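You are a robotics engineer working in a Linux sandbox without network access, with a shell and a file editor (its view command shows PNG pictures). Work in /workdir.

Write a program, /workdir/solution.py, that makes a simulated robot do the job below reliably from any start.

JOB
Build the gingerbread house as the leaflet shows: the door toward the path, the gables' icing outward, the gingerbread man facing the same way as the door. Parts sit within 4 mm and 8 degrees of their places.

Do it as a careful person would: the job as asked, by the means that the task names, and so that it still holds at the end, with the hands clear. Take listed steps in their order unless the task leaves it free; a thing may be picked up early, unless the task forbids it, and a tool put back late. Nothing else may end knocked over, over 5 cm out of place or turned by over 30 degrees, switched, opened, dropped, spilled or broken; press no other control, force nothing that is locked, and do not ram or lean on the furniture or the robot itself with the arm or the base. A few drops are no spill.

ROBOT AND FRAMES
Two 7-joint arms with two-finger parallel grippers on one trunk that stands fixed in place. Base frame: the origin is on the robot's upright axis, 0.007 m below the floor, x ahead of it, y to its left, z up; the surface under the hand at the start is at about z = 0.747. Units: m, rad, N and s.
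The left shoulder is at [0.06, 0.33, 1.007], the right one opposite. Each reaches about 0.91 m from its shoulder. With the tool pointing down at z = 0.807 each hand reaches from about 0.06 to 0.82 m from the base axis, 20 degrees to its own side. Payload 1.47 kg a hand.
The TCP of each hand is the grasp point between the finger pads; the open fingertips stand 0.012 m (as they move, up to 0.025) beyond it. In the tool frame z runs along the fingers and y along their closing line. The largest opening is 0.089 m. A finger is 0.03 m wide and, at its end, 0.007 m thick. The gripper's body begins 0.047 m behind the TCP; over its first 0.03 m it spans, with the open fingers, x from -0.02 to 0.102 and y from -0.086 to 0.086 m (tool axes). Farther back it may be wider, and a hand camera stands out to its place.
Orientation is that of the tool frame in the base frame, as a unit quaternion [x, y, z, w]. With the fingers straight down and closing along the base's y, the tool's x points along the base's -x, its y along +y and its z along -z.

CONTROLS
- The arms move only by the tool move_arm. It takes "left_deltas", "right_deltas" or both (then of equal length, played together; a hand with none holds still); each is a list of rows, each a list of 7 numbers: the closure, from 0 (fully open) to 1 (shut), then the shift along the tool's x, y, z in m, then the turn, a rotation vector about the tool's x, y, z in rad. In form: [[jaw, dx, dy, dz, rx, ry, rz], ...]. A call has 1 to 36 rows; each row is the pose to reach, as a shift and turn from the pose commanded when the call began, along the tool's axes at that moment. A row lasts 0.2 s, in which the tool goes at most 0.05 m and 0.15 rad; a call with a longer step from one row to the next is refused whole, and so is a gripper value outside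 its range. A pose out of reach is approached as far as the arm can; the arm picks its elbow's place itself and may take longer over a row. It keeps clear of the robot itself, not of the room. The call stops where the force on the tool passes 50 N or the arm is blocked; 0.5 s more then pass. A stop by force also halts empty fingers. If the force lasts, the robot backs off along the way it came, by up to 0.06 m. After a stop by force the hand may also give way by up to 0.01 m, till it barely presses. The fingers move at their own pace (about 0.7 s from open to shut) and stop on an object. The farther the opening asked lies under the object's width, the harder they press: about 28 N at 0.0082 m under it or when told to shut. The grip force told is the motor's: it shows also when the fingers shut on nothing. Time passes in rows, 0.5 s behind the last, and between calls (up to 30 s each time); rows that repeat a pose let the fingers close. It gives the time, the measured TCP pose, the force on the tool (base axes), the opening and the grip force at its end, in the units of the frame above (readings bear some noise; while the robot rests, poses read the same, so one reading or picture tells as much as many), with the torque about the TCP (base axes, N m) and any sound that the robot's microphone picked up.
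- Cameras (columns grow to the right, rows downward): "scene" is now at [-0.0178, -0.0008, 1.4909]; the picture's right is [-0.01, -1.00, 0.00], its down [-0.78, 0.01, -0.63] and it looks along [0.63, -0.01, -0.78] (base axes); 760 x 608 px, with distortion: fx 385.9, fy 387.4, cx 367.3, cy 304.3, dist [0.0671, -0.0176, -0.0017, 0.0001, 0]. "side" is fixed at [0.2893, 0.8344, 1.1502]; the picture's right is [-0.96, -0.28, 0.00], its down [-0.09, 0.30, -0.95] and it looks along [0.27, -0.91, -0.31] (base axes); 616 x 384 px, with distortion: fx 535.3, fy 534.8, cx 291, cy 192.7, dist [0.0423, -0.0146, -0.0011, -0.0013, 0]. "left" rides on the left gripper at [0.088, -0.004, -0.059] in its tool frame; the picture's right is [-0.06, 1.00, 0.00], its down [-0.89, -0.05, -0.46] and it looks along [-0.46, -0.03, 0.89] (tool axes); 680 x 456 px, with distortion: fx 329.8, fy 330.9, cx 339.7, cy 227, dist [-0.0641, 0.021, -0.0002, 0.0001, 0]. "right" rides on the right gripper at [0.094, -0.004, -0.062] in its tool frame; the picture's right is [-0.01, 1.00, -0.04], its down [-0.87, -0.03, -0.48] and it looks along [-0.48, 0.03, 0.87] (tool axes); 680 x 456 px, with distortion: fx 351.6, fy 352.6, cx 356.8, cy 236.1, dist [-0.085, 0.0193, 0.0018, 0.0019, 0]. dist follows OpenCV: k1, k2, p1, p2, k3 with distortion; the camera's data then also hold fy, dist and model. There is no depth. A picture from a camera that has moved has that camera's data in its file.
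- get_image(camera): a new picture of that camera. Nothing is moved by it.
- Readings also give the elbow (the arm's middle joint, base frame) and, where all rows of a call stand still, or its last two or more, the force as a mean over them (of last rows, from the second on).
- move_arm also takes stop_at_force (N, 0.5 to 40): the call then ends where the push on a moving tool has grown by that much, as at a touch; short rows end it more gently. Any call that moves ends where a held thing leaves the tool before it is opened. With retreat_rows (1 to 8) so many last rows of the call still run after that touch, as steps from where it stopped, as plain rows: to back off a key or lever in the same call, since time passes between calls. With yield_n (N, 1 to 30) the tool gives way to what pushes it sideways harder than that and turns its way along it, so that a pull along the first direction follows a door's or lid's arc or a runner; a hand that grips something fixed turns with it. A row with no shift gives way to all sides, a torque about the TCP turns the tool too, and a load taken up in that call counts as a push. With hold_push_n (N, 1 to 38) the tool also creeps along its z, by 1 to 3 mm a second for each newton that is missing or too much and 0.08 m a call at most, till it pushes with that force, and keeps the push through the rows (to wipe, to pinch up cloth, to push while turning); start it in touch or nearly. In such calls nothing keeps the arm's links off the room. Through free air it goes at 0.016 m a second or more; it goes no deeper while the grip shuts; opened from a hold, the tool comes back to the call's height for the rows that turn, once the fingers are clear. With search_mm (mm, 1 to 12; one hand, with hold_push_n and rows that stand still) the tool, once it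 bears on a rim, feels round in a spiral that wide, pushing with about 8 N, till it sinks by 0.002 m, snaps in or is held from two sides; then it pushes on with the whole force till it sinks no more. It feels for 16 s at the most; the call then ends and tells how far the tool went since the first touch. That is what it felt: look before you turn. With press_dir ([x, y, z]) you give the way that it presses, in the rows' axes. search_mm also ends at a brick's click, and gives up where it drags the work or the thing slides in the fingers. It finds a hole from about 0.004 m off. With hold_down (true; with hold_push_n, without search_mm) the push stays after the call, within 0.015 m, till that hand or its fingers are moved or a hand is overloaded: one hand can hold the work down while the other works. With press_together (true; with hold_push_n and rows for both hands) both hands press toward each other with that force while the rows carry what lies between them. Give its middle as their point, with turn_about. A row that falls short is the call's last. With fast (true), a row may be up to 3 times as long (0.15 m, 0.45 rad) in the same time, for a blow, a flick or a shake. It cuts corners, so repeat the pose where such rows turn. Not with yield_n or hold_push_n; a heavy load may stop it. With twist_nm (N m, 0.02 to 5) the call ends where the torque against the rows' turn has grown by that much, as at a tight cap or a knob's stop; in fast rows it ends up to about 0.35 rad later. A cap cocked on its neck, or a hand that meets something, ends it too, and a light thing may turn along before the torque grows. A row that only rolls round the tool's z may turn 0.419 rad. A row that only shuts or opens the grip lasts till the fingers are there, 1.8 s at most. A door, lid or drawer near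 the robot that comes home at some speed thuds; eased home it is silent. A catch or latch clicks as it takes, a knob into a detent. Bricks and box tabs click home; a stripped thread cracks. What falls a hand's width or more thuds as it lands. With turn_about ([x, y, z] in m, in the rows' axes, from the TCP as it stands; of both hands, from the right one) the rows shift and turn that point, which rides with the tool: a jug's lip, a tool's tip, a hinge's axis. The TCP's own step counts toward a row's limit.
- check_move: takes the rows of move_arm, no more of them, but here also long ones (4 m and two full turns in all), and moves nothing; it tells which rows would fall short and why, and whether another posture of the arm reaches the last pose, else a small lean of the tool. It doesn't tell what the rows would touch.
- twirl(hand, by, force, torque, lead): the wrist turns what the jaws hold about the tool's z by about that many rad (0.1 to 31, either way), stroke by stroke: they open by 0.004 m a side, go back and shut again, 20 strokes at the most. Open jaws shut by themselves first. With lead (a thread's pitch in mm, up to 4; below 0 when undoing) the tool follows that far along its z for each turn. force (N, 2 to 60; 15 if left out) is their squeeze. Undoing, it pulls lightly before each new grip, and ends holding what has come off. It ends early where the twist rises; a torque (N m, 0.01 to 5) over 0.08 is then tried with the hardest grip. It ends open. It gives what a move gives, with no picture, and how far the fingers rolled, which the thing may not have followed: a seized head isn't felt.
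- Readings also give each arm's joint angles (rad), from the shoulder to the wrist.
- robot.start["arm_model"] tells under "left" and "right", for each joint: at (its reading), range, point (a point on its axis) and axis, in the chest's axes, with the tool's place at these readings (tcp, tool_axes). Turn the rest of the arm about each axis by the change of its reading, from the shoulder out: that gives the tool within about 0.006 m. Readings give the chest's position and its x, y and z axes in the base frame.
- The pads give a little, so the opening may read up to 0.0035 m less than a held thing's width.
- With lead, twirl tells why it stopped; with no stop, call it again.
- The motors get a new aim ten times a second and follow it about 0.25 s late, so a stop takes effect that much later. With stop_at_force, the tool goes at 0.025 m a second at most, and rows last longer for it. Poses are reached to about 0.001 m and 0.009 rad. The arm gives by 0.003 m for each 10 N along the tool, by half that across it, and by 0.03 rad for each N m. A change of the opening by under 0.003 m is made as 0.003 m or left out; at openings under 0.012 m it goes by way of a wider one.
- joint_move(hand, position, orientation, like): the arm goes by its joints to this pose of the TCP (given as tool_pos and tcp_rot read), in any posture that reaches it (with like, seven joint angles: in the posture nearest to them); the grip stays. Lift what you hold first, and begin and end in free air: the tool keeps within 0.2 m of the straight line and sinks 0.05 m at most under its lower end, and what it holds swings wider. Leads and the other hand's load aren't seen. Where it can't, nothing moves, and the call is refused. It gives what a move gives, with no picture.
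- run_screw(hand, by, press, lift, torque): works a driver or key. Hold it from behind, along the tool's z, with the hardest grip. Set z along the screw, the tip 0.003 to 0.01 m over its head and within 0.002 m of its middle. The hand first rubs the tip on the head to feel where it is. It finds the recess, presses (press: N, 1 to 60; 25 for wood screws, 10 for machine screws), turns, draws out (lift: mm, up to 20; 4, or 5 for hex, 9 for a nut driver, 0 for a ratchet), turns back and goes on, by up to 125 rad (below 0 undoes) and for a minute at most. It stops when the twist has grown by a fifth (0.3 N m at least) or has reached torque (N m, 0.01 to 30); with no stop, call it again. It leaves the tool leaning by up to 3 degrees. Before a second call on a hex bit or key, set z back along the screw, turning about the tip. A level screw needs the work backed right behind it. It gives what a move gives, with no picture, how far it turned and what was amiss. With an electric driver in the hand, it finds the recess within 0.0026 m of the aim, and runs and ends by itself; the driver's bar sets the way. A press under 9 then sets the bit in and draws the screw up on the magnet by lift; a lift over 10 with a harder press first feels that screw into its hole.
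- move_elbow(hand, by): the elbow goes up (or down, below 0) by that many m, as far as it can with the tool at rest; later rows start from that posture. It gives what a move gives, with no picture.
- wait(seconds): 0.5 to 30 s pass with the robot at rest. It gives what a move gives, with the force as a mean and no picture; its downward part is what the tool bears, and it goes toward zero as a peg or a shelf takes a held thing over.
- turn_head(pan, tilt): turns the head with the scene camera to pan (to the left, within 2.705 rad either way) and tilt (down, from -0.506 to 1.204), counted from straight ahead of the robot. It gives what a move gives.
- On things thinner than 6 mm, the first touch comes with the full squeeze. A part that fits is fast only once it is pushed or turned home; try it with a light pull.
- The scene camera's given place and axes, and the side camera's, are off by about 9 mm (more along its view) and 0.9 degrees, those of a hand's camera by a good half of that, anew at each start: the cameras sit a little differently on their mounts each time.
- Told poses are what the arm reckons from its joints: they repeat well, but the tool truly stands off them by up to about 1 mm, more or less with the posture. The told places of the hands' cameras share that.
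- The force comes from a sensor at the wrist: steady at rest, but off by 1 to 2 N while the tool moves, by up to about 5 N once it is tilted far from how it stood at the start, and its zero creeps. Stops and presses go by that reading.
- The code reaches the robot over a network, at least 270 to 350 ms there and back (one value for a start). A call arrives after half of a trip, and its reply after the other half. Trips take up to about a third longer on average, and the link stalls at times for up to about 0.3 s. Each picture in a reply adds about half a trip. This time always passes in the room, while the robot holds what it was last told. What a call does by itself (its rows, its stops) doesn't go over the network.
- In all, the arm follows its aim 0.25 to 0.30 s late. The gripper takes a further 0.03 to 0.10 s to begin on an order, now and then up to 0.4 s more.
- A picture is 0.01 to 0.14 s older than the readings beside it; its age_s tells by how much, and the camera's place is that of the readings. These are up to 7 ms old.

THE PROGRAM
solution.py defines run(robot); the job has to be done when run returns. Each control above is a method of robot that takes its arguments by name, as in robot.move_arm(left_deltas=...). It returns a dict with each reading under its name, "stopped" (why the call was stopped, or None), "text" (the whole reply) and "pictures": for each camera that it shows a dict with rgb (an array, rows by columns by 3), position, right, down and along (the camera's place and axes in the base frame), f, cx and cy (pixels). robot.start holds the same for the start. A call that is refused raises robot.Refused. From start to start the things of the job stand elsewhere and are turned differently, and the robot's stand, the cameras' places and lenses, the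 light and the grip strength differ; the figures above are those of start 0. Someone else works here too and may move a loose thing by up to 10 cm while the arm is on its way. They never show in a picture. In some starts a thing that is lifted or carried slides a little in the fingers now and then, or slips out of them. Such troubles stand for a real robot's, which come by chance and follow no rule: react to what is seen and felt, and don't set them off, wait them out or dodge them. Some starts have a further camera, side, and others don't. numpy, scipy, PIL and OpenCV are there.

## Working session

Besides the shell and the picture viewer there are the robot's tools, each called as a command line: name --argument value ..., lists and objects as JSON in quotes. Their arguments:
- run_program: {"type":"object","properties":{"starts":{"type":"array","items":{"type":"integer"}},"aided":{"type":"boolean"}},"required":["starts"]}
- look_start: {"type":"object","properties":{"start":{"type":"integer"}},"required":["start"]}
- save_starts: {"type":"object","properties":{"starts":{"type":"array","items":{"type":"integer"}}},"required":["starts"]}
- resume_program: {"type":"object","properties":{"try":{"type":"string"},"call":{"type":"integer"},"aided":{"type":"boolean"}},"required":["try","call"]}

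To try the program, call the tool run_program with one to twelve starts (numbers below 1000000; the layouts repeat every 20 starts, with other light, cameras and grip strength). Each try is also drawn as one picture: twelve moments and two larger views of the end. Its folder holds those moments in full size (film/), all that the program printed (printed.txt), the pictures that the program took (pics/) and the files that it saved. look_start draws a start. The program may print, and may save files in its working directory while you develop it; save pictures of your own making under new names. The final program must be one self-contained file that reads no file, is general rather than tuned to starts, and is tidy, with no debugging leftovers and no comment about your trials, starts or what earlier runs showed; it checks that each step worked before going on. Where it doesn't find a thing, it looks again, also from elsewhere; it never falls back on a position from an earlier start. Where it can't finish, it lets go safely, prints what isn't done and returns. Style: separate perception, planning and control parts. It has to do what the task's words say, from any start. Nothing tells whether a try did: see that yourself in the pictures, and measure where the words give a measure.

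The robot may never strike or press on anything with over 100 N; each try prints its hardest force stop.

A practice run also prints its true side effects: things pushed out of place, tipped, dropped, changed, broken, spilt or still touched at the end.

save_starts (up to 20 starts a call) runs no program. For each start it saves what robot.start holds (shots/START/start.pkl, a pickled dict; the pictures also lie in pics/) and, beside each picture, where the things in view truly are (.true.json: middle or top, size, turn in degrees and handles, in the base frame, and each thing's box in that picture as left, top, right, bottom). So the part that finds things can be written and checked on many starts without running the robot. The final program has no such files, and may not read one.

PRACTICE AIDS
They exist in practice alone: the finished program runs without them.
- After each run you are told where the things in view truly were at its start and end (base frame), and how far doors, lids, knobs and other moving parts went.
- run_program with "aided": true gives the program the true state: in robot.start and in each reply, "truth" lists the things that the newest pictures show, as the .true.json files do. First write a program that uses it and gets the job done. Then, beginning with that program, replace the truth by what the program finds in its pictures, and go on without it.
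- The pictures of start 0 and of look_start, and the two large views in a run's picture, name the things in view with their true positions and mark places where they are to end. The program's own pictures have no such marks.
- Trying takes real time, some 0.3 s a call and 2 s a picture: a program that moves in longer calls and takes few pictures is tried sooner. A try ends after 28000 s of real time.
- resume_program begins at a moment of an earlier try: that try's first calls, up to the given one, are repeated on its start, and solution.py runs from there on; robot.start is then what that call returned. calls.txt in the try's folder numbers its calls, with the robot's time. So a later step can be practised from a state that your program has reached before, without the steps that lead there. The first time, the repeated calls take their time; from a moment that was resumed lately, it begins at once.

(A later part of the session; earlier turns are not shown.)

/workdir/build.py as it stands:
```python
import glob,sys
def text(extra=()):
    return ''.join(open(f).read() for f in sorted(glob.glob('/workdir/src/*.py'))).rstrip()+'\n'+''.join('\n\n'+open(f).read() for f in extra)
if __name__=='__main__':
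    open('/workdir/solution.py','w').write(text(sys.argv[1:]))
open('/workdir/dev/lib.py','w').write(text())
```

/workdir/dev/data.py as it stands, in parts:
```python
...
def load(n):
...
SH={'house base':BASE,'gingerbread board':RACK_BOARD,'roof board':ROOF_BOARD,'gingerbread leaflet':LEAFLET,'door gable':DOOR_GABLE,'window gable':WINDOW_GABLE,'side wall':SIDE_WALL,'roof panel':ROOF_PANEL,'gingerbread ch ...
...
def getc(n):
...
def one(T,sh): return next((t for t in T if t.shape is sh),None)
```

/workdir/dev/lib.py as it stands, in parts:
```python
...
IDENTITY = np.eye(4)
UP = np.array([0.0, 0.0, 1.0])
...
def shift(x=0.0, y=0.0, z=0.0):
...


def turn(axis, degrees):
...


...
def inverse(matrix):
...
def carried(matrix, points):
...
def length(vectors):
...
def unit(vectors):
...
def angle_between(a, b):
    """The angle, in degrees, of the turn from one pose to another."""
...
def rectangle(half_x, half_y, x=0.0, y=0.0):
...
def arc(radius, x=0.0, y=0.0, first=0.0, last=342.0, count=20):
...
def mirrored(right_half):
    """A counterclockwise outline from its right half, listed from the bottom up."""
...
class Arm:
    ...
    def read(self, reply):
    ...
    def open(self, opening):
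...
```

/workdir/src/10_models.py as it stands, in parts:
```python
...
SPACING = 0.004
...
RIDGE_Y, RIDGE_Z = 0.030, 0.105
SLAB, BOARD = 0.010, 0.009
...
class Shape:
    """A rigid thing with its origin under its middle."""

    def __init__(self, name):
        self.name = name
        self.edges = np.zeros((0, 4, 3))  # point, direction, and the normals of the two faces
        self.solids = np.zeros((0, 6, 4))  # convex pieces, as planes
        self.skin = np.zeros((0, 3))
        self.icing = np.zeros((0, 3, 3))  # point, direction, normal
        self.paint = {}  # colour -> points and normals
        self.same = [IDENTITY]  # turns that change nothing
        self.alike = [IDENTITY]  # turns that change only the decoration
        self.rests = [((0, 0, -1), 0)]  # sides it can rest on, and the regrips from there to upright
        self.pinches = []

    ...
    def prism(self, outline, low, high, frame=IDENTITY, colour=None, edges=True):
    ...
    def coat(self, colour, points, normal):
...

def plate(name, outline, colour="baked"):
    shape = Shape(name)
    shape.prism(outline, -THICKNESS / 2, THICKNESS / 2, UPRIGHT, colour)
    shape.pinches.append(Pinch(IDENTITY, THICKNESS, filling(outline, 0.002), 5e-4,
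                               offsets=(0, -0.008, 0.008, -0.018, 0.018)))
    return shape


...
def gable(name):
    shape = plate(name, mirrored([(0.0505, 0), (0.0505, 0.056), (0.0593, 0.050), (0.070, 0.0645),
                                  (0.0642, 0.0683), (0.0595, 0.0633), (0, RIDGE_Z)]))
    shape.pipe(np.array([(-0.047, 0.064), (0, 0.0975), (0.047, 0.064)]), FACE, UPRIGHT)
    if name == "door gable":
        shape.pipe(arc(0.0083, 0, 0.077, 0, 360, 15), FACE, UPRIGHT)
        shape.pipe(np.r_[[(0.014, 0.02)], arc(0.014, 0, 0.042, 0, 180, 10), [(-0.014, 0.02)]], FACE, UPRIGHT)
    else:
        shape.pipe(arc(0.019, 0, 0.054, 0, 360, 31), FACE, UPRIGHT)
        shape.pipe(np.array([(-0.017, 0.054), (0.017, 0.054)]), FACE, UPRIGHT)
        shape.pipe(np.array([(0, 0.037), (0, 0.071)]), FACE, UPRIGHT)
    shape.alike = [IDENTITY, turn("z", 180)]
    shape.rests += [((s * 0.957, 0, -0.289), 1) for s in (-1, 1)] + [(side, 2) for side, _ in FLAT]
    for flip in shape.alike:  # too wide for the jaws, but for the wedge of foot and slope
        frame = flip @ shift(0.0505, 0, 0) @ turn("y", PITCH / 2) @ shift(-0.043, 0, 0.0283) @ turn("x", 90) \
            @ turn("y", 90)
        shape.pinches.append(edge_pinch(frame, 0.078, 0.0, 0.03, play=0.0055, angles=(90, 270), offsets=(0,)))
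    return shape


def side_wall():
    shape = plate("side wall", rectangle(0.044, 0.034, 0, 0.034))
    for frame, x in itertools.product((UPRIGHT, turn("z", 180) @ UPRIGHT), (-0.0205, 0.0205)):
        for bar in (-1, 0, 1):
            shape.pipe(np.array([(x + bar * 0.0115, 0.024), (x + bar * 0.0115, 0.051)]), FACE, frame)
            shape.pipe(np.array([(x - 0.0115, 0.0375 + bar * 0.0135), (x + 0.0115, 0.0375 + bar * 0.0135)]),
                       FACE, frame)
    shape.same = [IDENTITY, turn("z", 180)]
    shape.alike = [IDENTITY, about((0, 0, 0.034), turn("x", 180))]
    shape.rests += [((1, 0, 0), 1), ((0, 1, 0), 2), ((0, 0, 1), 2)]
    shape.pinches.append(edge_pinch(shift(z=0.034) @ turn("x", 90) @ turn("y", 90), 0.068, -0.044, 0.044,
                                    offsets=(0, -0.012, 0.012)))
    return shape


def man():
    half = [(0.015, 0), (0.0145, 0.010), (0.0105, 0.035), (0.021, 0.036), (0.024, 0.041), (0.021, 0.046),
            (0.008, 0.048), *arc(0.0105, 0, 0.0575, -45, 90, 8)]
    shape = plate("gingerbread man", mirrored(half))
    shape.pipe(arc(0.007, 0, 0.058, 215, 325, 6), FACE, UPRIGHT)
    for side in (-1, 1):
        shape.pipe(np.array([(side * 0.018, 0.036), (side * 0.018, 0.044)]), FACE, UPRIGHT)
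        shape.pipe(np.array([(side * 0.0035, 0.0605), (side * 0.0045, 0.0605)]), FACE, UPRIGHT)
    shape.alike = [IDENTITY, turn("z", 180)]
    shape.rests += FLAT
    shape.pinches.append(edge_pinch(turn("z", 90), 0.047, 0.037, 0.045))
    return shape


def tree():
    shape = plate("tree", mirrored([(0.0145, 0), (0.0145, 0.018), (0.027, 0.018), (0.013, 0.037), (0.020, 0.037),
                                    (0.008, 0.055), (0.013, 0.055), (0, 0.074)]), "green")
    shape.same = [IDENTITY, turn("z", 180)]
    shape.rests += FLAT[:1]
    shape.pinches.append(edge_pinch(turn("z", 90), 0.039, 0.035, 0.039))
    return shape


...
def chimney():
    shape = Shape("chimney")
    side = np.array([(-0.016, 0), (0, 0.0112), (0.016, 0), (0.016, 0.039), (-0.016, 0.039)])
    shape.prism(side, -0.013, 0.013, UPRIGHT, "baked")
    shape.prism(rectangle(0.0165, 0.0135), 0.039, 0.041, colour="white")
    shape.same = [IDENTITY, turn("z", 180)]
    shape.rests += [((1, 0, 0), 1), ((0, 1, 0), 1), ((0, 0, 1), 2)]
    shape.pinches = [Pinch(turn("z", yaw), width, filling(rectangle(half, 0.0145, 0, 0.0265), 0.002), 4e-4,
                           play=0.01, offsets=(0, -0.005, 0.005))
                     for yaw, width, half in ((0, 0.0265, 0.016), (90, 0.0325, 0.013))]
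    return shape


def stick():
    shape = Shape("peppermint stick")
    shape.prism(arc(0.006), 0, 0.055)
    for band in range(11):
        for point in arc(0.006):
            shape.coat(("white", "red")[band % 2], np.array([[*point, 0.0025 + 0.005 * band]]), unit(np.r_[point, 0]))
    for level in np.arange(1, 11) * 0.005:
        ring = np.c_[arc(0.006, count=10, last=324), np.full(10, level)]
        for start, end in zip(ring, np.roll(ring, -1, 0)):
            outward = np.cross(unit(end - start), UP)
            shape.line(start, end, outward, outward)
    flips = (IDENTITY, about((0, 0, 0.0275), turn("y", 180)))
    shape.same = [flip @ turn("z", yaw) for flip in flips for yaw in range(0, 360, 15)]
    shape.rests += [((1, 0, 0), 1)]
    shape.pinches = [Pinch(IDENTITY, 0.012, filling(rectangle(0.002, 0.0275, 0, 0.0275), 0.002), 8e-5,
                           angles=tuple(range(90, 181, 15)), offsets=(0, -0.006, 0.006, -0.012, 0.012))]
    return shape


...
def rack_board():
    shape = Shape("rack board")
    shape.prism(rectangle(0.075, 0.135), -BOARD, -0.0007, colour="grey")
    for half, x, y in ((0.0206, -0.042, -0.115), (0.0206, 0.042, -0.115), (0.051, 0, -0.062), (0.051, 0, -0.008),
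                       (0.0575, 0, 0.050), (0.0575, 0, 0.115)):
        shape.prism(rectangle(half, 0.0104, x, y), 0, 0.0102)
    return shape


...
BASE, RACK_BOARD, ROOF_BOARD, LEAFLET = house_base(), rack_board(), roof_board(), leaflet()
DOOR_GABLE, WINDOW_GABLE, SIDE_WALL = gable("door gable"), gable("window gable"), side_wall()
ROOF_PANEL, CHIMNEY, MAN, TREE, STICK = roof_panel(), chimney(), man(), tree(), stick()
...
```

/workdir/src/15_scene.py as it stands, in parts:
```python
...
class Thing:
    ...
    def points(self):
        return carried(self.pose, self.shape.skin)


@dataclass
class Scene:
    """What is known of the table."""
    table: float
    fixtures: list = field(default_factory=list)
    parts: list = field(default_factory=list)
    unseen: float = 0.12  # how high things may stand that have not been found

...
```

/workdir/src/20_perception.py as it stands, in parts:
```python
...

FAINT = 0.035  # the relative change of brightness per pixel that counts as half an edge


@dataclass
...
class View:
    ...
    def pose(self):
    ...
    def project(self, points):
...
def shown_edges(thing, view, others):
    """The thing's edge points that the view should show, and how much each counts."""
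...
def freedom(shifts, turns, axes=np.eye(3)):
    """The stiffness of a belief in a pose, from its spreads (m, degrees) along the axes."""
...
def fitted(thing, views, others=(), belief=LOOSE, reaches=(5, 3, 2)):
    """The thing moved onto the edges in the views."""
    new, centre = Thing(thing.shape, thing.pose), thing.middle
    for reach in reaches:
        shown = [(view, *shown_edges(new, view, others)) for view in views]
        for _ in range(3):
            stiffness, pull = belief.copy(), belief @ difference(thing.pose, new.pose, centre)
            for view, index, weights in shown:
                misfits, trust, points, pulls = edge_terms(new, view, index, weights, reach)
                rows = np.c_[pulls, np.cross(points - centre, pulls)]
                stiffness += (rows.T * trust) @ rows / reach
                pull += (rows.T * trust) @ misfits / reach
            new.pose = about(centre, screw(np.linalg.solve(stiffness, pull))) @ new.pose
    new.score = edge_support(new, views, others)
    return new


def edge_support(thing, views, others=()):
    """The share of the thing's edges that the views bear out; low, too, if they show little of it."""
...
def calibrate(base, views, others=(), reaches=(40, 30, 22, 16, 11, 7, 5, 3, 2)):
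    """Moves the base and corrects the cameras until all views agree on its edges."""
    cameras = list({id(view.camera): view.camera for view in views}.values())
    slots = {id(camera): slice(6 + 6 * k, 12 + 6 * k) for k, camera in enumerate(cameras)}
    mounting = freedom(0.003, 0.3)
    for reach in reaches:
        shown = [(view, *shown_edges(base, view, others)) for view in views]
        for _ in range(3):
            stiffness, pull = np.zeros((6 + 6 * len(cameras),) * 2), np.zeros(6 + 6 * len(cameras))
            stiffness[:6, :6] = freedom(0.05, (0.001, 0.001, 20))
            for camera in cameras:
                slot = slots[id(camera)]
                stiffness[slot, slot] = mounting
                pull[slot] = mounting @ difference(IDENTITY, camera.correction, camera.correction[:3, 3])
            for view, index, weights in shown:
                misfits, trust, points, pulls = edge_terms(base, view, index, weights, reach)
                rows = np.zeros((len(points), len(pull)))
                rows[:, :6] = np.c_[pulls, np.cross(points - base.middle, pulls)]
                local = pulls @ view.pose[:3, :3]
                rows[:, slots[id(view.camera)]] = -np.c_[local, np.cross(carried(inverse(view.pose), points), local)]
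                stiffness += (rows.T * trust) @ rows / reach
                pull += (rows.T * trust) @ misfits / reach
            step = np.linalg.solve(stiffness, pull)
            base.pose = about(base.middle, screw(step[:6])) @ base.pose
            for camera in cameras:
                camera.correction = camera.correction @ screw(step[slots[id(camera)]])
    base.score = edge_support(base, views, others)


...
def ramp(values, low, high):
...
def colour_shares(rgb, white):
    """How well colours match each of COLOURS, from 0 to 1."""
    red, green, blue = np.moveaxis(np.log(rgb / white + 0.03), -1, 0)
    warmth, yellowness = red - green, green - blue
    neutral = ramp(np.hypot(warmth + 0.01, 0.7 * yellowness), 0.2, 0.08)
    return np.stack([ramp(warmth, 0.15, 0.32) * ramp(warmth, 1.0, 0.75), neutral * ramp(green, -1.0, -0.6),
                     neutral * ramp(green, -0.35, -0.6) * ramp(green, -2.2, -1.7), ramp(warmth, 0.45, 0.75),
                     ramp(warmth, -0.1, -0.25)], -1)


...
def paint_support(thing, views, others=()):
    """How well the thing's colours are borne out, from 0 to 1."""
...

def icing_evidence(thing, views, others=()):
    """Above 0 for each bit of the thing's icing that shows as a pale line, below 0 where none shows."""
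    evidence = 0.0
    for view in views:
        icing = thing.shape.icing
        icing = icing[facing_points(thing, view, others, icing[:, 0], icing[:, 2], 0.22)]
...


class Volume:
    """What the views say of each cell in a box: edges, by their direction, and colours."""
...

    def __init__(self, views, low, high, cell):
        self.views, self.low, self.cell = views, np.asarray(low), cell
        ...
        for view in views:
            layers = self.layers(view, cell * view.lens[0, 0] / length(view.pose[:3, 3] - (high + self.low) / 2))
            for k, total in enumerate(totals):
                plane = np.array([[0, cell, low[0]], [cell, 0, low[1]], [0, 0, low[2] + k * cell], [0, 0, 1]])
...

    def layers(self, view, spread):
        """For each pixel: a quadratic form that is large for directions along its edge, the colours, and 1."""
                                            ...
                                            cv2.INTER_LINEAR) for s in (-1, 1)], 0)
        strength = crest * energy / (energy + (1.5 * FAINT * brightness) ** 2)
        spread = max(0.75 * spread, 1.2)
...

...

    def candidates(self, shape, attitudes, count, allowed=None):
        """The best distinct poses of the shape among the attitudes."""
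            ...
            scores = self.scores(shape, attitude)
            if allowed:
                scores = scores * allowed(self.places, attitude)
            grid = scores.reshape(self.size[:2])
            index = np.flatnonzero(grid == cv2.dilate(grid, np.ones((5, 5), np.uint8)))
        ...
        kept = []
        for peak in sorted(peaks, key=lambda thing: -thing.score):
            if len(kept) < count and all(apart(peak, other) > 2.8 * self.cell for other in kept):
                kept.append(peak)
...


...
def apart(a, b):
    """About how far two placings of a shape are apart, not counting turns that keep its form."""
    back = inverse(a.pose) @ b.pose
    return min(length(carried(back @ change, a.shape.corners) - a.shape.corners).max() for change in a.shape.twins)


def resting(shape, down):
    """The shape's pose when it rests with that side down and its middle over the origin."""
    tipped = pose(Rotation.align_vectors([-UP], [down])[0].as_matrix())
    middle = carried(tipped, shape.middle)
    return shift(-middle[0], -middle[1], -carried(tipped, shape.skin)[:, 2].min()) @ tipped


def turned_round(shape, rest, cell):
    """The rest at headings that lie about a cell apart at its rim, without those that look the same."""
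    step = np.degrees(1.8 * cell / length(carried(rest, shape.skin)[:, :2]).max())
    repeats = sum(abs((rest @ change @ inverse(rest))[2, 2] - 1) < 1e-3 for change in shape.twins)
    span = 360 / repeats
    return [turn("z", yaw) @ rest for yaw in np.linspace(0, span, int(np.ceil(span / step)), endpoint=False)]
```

View /tmp/a.png

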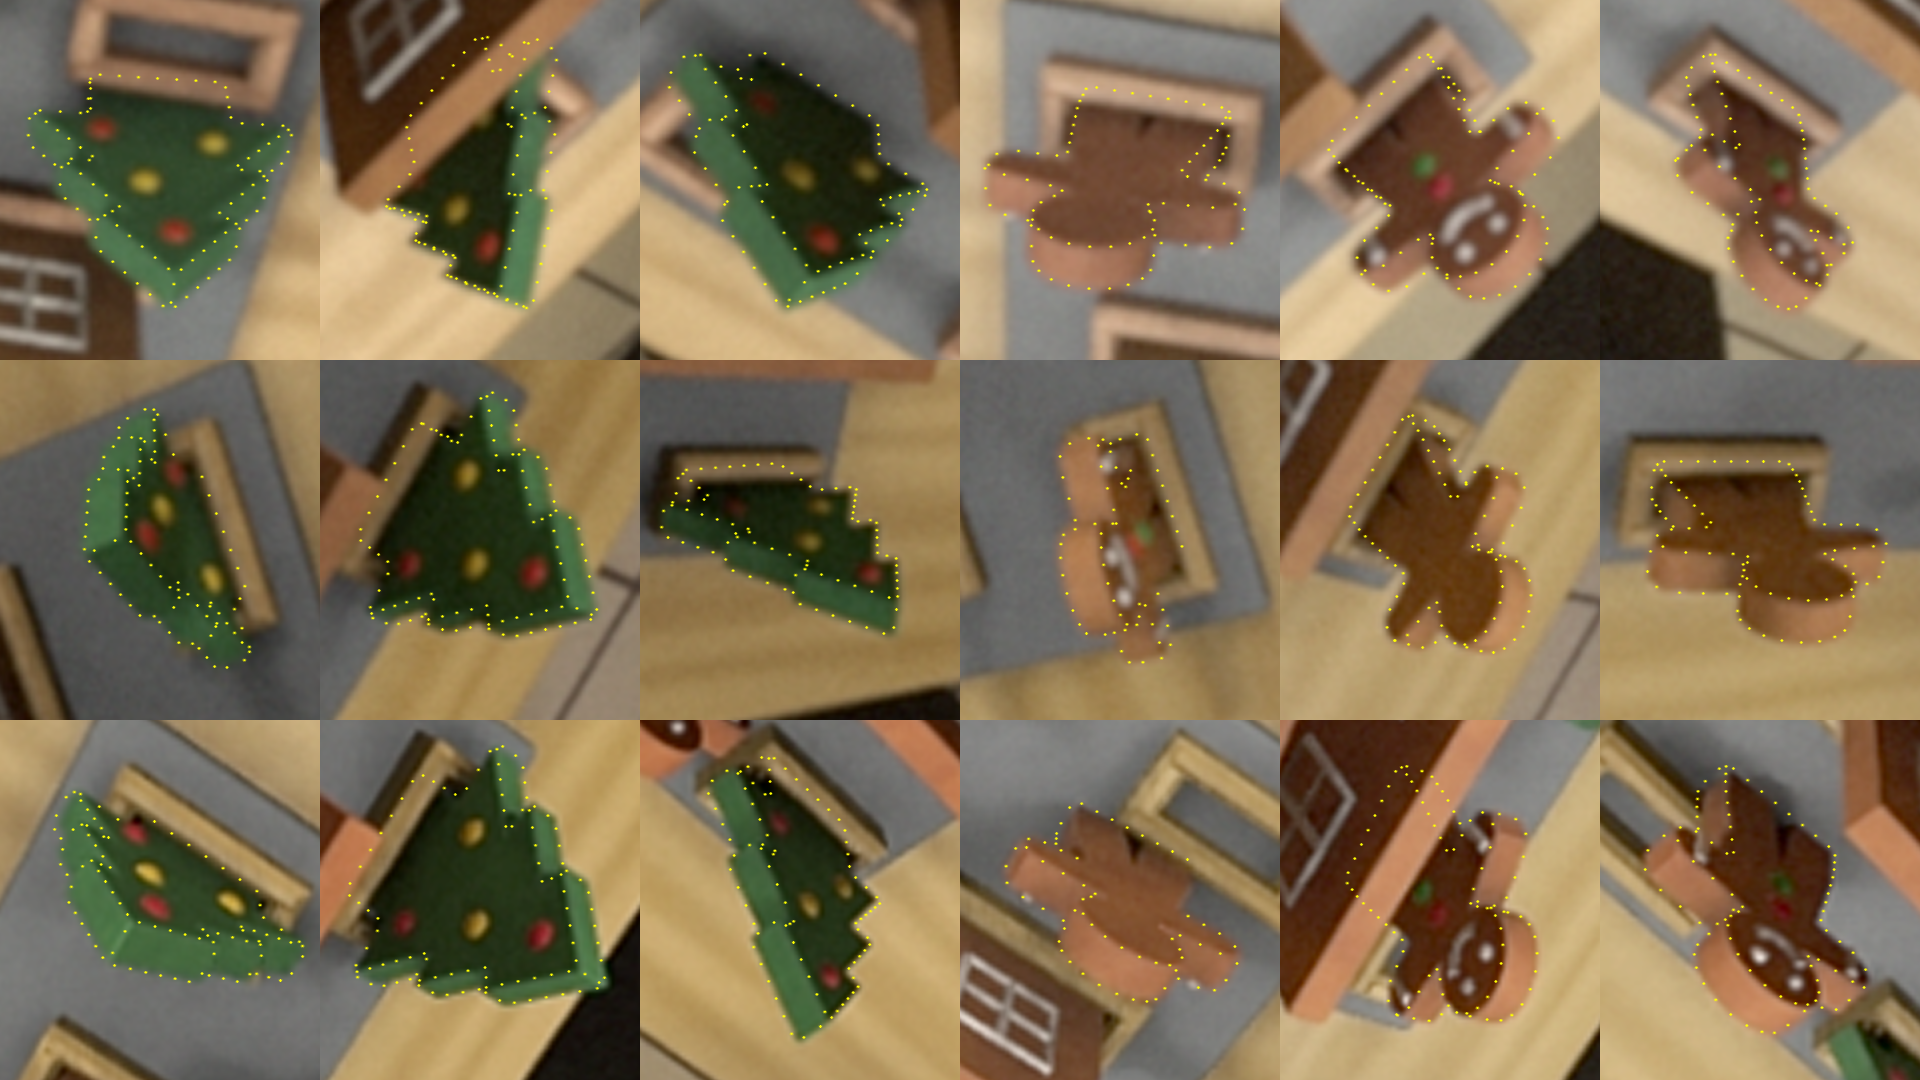

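```bash
cd /workdir && python3 - <<'E'
p='/workdir/src/10_models.py';s=open(p).read()
s=s.replace('''    def __init__(self, name):
        self.name = name
''','''    def __init__(self, name, clarity=0.55):
        self.name = name
        self.clarity = clarity  # the share of its edges that pictures can be expected to show
''')
s=s.replace('''def plate(name, outline, colour="baked"):
    shape = Shape(name)''','''def plate(name, outline, clarity, colour="baked"):
    shape = Shape(name, clarity)''')
s=s.replace("(0.0595, 0.0633), (0, RIDGE_Z)]))","(0.0595, 0.0633), (0, RIDGE_Z)]), 0.55)").replace('rectangle(0.044, 0.034, 0, 0.034))\n','rectangle(0.044, 0.034, 0, 0.034), 0.62)\n').replace("mirrored(half))","mirrored(half), 0.48)").replace('(0, 0.074)]), "green")','(0, 0.074)]), 0.38, "green")')
s=s.replace('''    shape = Shape("peppermint stick")
    shape.prism(arc(0.006), 0, 0.055)
    for band in range(11):
        for point in arc(0.006):
            shape.coat(("white", "red")[band % 2], np.array([[*point, 0.0025 + 0.005 * band]]), unit(np.r_[point, 0]))
''','''    shape = Shape("peppermint stick", 0.48)
    shape.prism(arc(0.006), 0, 0.055)
    for level, normal in ((0, -UP), (0.055, UP)):
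        shape.coat("white", np.c_[arc(0.003), np.full(20, level)], normal)
    for level in np.arange(0.0075, 0.05, 0.01):
        shape.coat("red", np.c_[arc(0.006), np.full(20, level)], np.c_[arc(1), np.zeros(20)])
''').replace('Shape("chimney")','Shape("chimney", 0.58)').replace('Shape("rack board")','Shape("rack board", 0.45)')
open(p,'w').write(s)
p='/workdir/src/15_scene.py';s=open(p).read()
s=s.replace('''        return carried(self.pose, self.shape.skin)
''','''        return carried(self.pose, self.shape.skin)

    def holds(self, points, depth=0.0):
        """Which of the points lie inside it, at least so deep."""
        local = carried(inverse(self.pose), points)
        near = length(local - self.shape.middle) < self.shape.radius - min(depth, 0)
        heights = local[near] @ self.shape.solids[..., :3].transpose(1, 2, 0) - self.shape.solids[..., 3].T[:, None]
        near[near] = (heights < -depth).all(0).any(1)
        return near
''')
open(p,'w').write(s)
p='/workdir/src/20_perception.py';s=open(p).read()
s=s.replace("ramp(warmth, -0.1, -0.25)]","ramp(warmth, -0.06, -0.2)]")
s=s.replace('''    new.score = edge_support(new, views, others)
    return new
''','''    new.score = support(new, views, others)
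    return new
''').replace("    base.score = edge_support(base, views, others)","    base.score = support(base, views, others)")
s=s.replace('''def icing_evidence(''','''def support(thing, views, others=()):
    """About 1 where the views show the thing just so, and under LIKELY where they do not."""
    painted = ramp(paint_support(thing, views, others), 0.1, 0.6)
    return edge_support(thing, views, others) / thing.shape.clarity * (0.4 + 0.6 * painted)


def icing_evidence(''')
s=s.replace('''counts as half an edge
''','''counts as half an edge
LIKELY = 0.62
''')
a=s.index("def resting(shape, down):")
s=s[:a]+'''def resting(shape, down):
    """The shape's pose when it rests with that side down and its middle over the origin."""
    tipped = pose(Rotation.align_vectors([-UP], [down])[0].as_matrix())
    middle = carried(tipped, shape.middle)
    return shift(-middle[0], -middle[1], -carried(tipped, shape.skin)[:, 2].min()) @ tipped


def attitudes(shape, downs, levels, cell):
    """The shape with those sides down on those levels, at all headings that look different."""
    for down in downs:
        rest = resting(shape, down)
        step = np.degrees(1.8 * cell / length(carried(rest, shape.skin)[:, :2]).max())
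        span = 360 / sum(length(change[:3, :3] @ down - down) < 1e-3 for change in shape.twins)
        for yaw, level in itertools.product(np.linspace(0, span, int(span / step) + 2)[:-1], levels):
            yield shift(z=level) @ turn("z", yaw) @ rest


def undersides(shape, least, most, spacing):
    """Sides that may point down: those it rests on, or those tipped by least to most degrees from these."""
    rests = unit(np.array([down for down, _ in shape.rests], float))
    count = int(4 * np.pi / np.radians(spacing) ** 2)
    heights, angles = 1 - (2 * np.arange(count) + 1) / count, np.arange(count) * np.pi * (3 - np.sqrt(5))
    sphere = np.c_[np.sqrt(1 - heights ** 2)[:, None] * np.c_[np.cos(angles), np.sin(angles)], heights]
    changes = np.array(shape.twins)[:, :3, :3]
    kept = []
    for down in np.concatenate([rests, sphere]):
        twins = changes @ down
        tipped = np.degrees(np.arccos(np.clip((twins @ rests.T).max(), -1, 1)))
        if least <= tipped <= most and all((twins @ other).max() < np.cos(np.radians(0.7 * spacing)) for other in kept):
            kept.append(down)
    return kept


def clash(a, b):
    """Whether two things would have to share their room."""
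    return max(a.holds(b.points, -0.001).mean(), b.holds(a.points, -0.001).mean()) > 0.12


def pick_out(guesses, wanted, views, known):
    """Of the guesses, the things that the views bear out; wanted lists the shapes that are missing."""
    found, wanted = [], list(wanted)
    guesses = [fitted(guess, views, known, reaches=(8, 5, 3)) for guess in guesses]
    while wanted:
        guesses = [guess for guess in guesses if guess.shape in wanted and guess.score > 0.6 * LIKELY
                   and not any(clash(guess, other) for other in known + found if other.shape.pinches)]
        for guess in guesses:
            guess.score = support(guess, views, known + found)
        best = max(guesses, key=lambda guess: guess.score, default=None)
        if best is None or best.score < LIKELY:
            break
        found.append(best)
        wanted.remove(best.shape)
    return [fitted(thing, views, [other for other in known + found if other is not thing], reaches=(3, 2))
            for thing in found]


def find_parts(wanted, views, known, table, low, high, thorough=True):
    """The wanted parts between the corners (x, y): first upright, then on their other sides, then tipped."""
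    found, wanted = [], list(wanted)
    stages = ((0.0025, None), (0.0025, (0, 1)), (0.0035, (5, 22)), (0.004, (22, 90)))
    for cell, tipped in stages[:4 if thorough else 2]:
        if not wanted:
            break
        volume = Volume(views, np.r_[low, table], np.r_[high, table + 0.135], cell, known + found)
        guesses = []
        for shape in dict.fromkeys(wanted):
            spacing = np.clip(np.degrees(2.5 * cell / shape.radius), 8, 14)
            downs = undersides(shape, *tipped, spacing) if tipped else [-UP]
            guesses += volume.candidates(shape, attitudes(shape, downs, (table, table + BOARD), cell), 16)
        for thing in pick_out(guesses, wanted, views, known + found):
            found.append(thing)
            wanted.remove(thing.shape)
    return found


def find_fixture(shape, view, table, cell, known=()):
    """The base, a board or the leaflet in the head's picture, or None."""
    top = table + shape.skin[:, 2].max() + 0.015
    volume = Volume([view], np.array([0.15, -0.7, table - 0.005]), np.array([1.15, 0.7, top]), cell, known)
    guesses = volume.candidates(shape, attitudes(shape, [-UP], [table], cell), 16)
    guesses += [Thing(shape, guess.pose @ turn("z", 180)) for guess in guesses]
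    belief = freedom((0.02, 0.02, 0.003), (0.1, 0.1, 10))
    best = max((fitted(guess, [view], known, belief) for guess in guesses), key=lambda thing: thing.score)
    return best if best.score > 0.7 * LIKELY else None


def decorations(thing, shape, views, others):
    """The ways in which a thing may be that shape, the likeliest first, with the evidence as their scores."""
    ways = [Thing(shape, thing.pose @ change) for change in shape.alike]
    for way in ways:
        way.score = icing_evidence(way, views, others)
    return sorted(ways, key=lambda way: -way.score)
'''
s=s.replace("def __init__(self, views, low, high, cell):","def __init__(self, views, low, high, cell, known=()):")
s=s.replace('''            layers = self.layers(view, cell * view.lens[0, 0] / length(view.pose[:3, 3] - (high + self.low) / 2))
''','''            spread = cell * view.lens[0, 0] / length(view.pose[:3, 3] - (high + self.low) / 2)
            layers = self.layers(view, spread, known)
''').replace("def layers(self, view, spread):","def layers(self, view, spread, known):")
s=s.replace('''        strength = crest * energy''','''        explained = np.zeros(energy.shape, np.uint8)
        for thing in known:
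            edges = thing.shape.edges[shown_edges(thing, view, [other for other in known if other is not thing])[0]]
            ends = carried(thing.pose, edges[:, :1] + edges[:, 1:2] * np.array([[-0.5], [0.5]]) * SPACING)
            cv2.polylines(explained, np.rint(view.project(ends)).astype(np.int32), False, 1, 2)
        strength = crest * (1 - 0.8 * explained) * energy''')
s=s.replace("def candidates(self, shape, attitudes, count, allowed=None):","def candidates(self, shape, attitudes, count):").replace('''            if allowed:
                scores = scores * allowed(self.places, attitude)
''','')
s=s.replace('''        for peak in sorted(peaks, key=lambda thing: -thing.score):
            if len(kept) < count and all(''','''        for peak in sorted(peaks, key=lambda thing: -thing.score)[:40 * count]:
            if len(kept) < count and all(''')
s=s.replace('''    back = inverse(a.pose) @ b.pose
    return min(length(carried(back @ change, a.shape.corners) - a.shape.corners).max() for change in a.shape.twins)''','''    changes = inverse(a.pose) @ b.pose @ np.array(a.shape.twins) - IDENTITY
    return length(a.shape.corners @ changes[:, :3, :3].transpose(0, 2, 1) + changes[:, None, :3, 3]).max(1).min()''')
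s=s.replace("strength = crest * (1 - 0.8 * explained) * energy","strength = crest * np.float32((1, 0.2))[explained] * energy")
open(p,'w').write(s)
E
python3 build.py dev/collect.py; cd dev; cat > t_parts.py <<'E'
from data import *
import time
F=pickle.load(open('fit.pkl','rb'))
for n in map(int,sys.argv[1:]):
    V,c,T=getc(n);tr=[Thing(SH[t['name']],P) for t,P in F[n]];t0=time.time();o=[]
    for a,(t,P) in zip(tr,F[n]): a.t=t
    T=tr;table=one(T,BASE).pose[2,3]-SLAB
    known=[t for t in T if t.shape in(BASE,RACK_BOARD,ROOF_BOARD)]
    for bs,vs,shapes in((RACK_BOARD,V['left'],(DOOR_GABLE,DOOR_GABLE,SIDE_WALL,SIDE_WALL,MAN,TREE)),(ROOF_BOARD,V['right'],(ROOF_PANEL,ROOF_PANEL,CHIMNEY,STICK,STICK))):
        P=one(T,bs).points
        fo=find_parts(shapes,vs,known,table,P.min(0)[:2]-.09,P.max(0)[:2]+.09)
        if len(fo)<len(shapes): o.append('MISSING')
        for f in fo:
            t=min([t for t in T if t.shape.pinches],key=lambda t:length(t.middle-f.middle))
            tilt=np.degrees(np.arccos(min(1,abs(f.pose[2,2]))));err=length(f.middle-t.t['centre'])*1e3
            s='%s %.2f'%(f.shape.name[-4:],f.score)
            if err>2.5 or tilt>2 or t.t['tilt']: s+=' (err %.0f tilt %.0f/%d)'%(err,tilt,t.t['tilt'])
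            others=[x for x in known+fo if x is not f]
            if len(f.shape.alike)>1:
                ways=sum((decorations(f,sh,vs,others) for sh in((DOOR_GABLE,WINDOW_GABLE) if f.shape is DOOR_GABLE else(f.shape,))),[])
                ok=[w for w in ways if w.shape is t.shape and min(angle_between(w.pose@ch,t.pose) for ch in t.shape.same)<30]
                s+=' [%.0f/%.0f]'%(ok[0].score,max(w.score for w in ways if w is not ok[0])) if ok else ' WRONG'
            o.append(s)
    print(n,' '.join(o),'%.0fs'%(time.time()-t0),flush=True)
E
cat > par.sh <<'E'
#!/bin/bash
# par.sh script n...
export OMP_NUM_THREADS=1 OPENBLAS_NUM_THREADS=1
s=$1; shift
printf '%s\n' "$@" | xargs -P2 -n1 python3 $s 2>&1
E
chmod +x par.sh; ./par.sh t_parts.py $(seq 0 19) | sed 's/0\././g' | sort -n
```

```text
0 tree 1.16  man 1.16 [7/-23] wall 1.12 [186/44] wall 1.11 [206/-3] able 1.11 [48/20] able 1.12 [31/12] anel 1.05 anel .99 tick .99 mney .92 (err 1 tilt 18/18) tick .91 11s
1 wall 1.13 [81/2] able 1.07 [65/28] able 1.08 [55/20] wall 1.02 [133/41] tree .98  man .85 [4/-11] tick 1.12 anel 1.11 anel 1.09 mney 1.04 tick .97 11s
2 tree 1.19  man 1.13 [38/-3] wall .97 [229/26] wall .95 [113/10] able .96 [53/19] able .91 [19/14] mney 1.11 anel 1.10 tick 1.08 anel 1.03 tick .97 10s
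3 tree 1.15 able 1.10 [152/55] able 1.15 [211/105] wall 1.09 [125/29] wall 1.05 [127/39]  man 1.01 [21/-2] anel 1.11 tick 1.07 tick 1.05 anel 1.04 mney 1.04 11s
4 wall 1.10 [187/60] wall 1.10 [230/50]  man 1.08 [36/-3] tree 1.06 able 1.07 [24/18] able 1.02 [48/22] anel 1.08 tick 1.01 anel 1.01 tick .99 mney .79 (err 3 tilt 89/89) 13s
5 wall 1.09 [102/21] wall 1.05 [167/17] able 1.05 [69/25] tree 1.01 able 1.01 [53/17]  man 1.00 [4/-17] anel 1.06 anel 1.03 tick .97 tick .96 mney .74 (err 1 tilt 88/89) 13s
6 able 1.17 [153/62] wall 1.12 (err 2 tilt 2/0) [108/9] wall 1.13 [178/14]  man 1.09 [34/-4] tree 1.05 able 1.05 [284/107] anel 1.01 mney .93 anel .92 tick .92 tick .91 11s
7 able 1.07 [55/19] tree 1.08 able 1.08 [75/28] wall 1.04 [130/56] wall 1.06 [201/13]  man .99 [38/-4] tick 1.05 tick 1.03 mney .98 anel .97 anel .92 11s
8 wall 1.13 [134/20] wall 1.12 [193/22] tree 1.11  man 1.07 [38/-4] able 1.00 [142/67] able .97 [131/78] tick 1.08 tick 1.10 mney .99 anel .95 anel .93 11s
9 able 1.00 [42/28] able 1.06 [60/18]  man 1.00 [5/-24] wall .98 [118/-5] wall .95 [96/18] tree .94 anel 1.08 tick 1.06 mney 1.05 tick .99 anel .98 11s
10 wall 1.11 [196/16] able 1.10 [49/17] wall 1.09 [123/21] tree 1.07  man 1.06 [30/-3] able 1.04 [65/22] tick 1.03 anel 1.04 tick 1.03 anel 1.03 mney .98 11s
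11 able .94 [220/82] able .91 [122/46] wall .90 [97/21]  man .91 [3/-20] wall .86 [147/29] tree .87 tick 1.10 mney 1.02 tick 1.04 anel .98 (err 3 tilt 1/0) anel .89 (err 3 tilt 0/0) 11s
12  man 1.12 [4/-16] able 1.10 [53/17] able 1.09 [66/22] wall 1.09 [97/23] wall 1.10 [180/22] tree 1.12 tick 1.16 mney 1.12 tick 1.12 anel 1.04 anel .94 (err 1 tilt 8/7) 11s
13 able 1.04 [45/27] able 1.04 [150/78] tree 1.06  man 1.04 [32/-4] wall 1.02 [147/10] wall .99 [104/45] mney 1.08 anel .99 anel .97 tick .95 tick .95 10s
14 wall 1.01 [92/8] able .95 [53/16] able .91 [64/24] wall .91 [143/-18] tree .86  man .82 [31/-3] anel 1.07 mney 1.06 tick 1.01 anel .95 tick .87 10s
15 able .91 [155/28] wall .89 [112/13]  man .91 [5/-18] wall .85 [263/17] tree 1.03 able .85 [132/55] mney 1.11 anel 1.09 tick 1.09 anel 1.06 tick 1.04 11s
16 able 1.05 [65/24] wall 1.06 [116/24] tree 1.07 wall 1.00 [238/16]  man 1.03 [28/-3] able .98 [47/16] anel 1.10 mney 1.10 tick 1.09 tick 1.06 anel .98 (err 0 tilt 5/5) 11s
17 tree 1.12  man .99 [31/-4] wall .86 [191/14] wall .87 [105/10] able .85 [65/25] able .84 [174/69] tick 1.14 tick 1.01 mney .97 anel .93 anel .92 11s
18 wall 1.11 [127/-2]  man 1.00 [34/-4] tree .99 wall .99 [113/22] able .94 [140/50] able .95 [228/93] tick 1.08 anel 1.03 tick 1.03 mney 1.02 anel 1.01 11s
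19 wall 1.09 [119/26] wall 1.09 [209/30] tree 1.08 able .97 [176/63]  man .96 [26/-5] able .91 [49/17] mney 1.11 anel 1.04 anel 1.04 tick 1.03 tick 1.02 11s
```

```bash
cd /workdir; ls runs/006_start3/pics | grep png | tr '\n' ' '; grep -n "get_image\|pic" dev/proto.py | head
```

```text
000_left.png 000_right.png 000_scene.png 000_side.png 004_scene.png 007_left.png 009_left.png 015_left.png 018_left.png 019_left.png 027_left.png 029_left.png 032_left.png 038_left.png 041_left.png 042_left.png 048_left.png 051_left.png 053_left.png 059_left.png 062_left.png 063_left.png 071_left.png 074_left.png 076_left.png 082_left.png 085_left.png 086_left.png 092_left.png 097_right.png 099_right.png 105_right.png 107_right.png 108_right.png 115_right.png 118_right.png 121_right.png 126_right.png 129_right.png 130_right.png 137_right.png 141_right.png 143_right.png 148_right.png 152_right.png 153_right.png 160_right.png 164_left.png 166_left.png 171_left.png 173_left.png 174_scene.png 176_left.png 178_left.png 184_left.png 186_left.png 187_left.png 193_left.png 197_right.png 199_right.png 204_right.png 207_right.png 208_right.png 214_right.png 216_right.png 219_right.png 224_right.png 226_right.png 227_right.png 234_right.png 1:import numpy as np, cv2, pickle
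67:        return robot.get_image(camera=cam)['truth']
142:    pickle.dump({k:a.log for k,a in A.items()},open('log.pkl','wb'))
```

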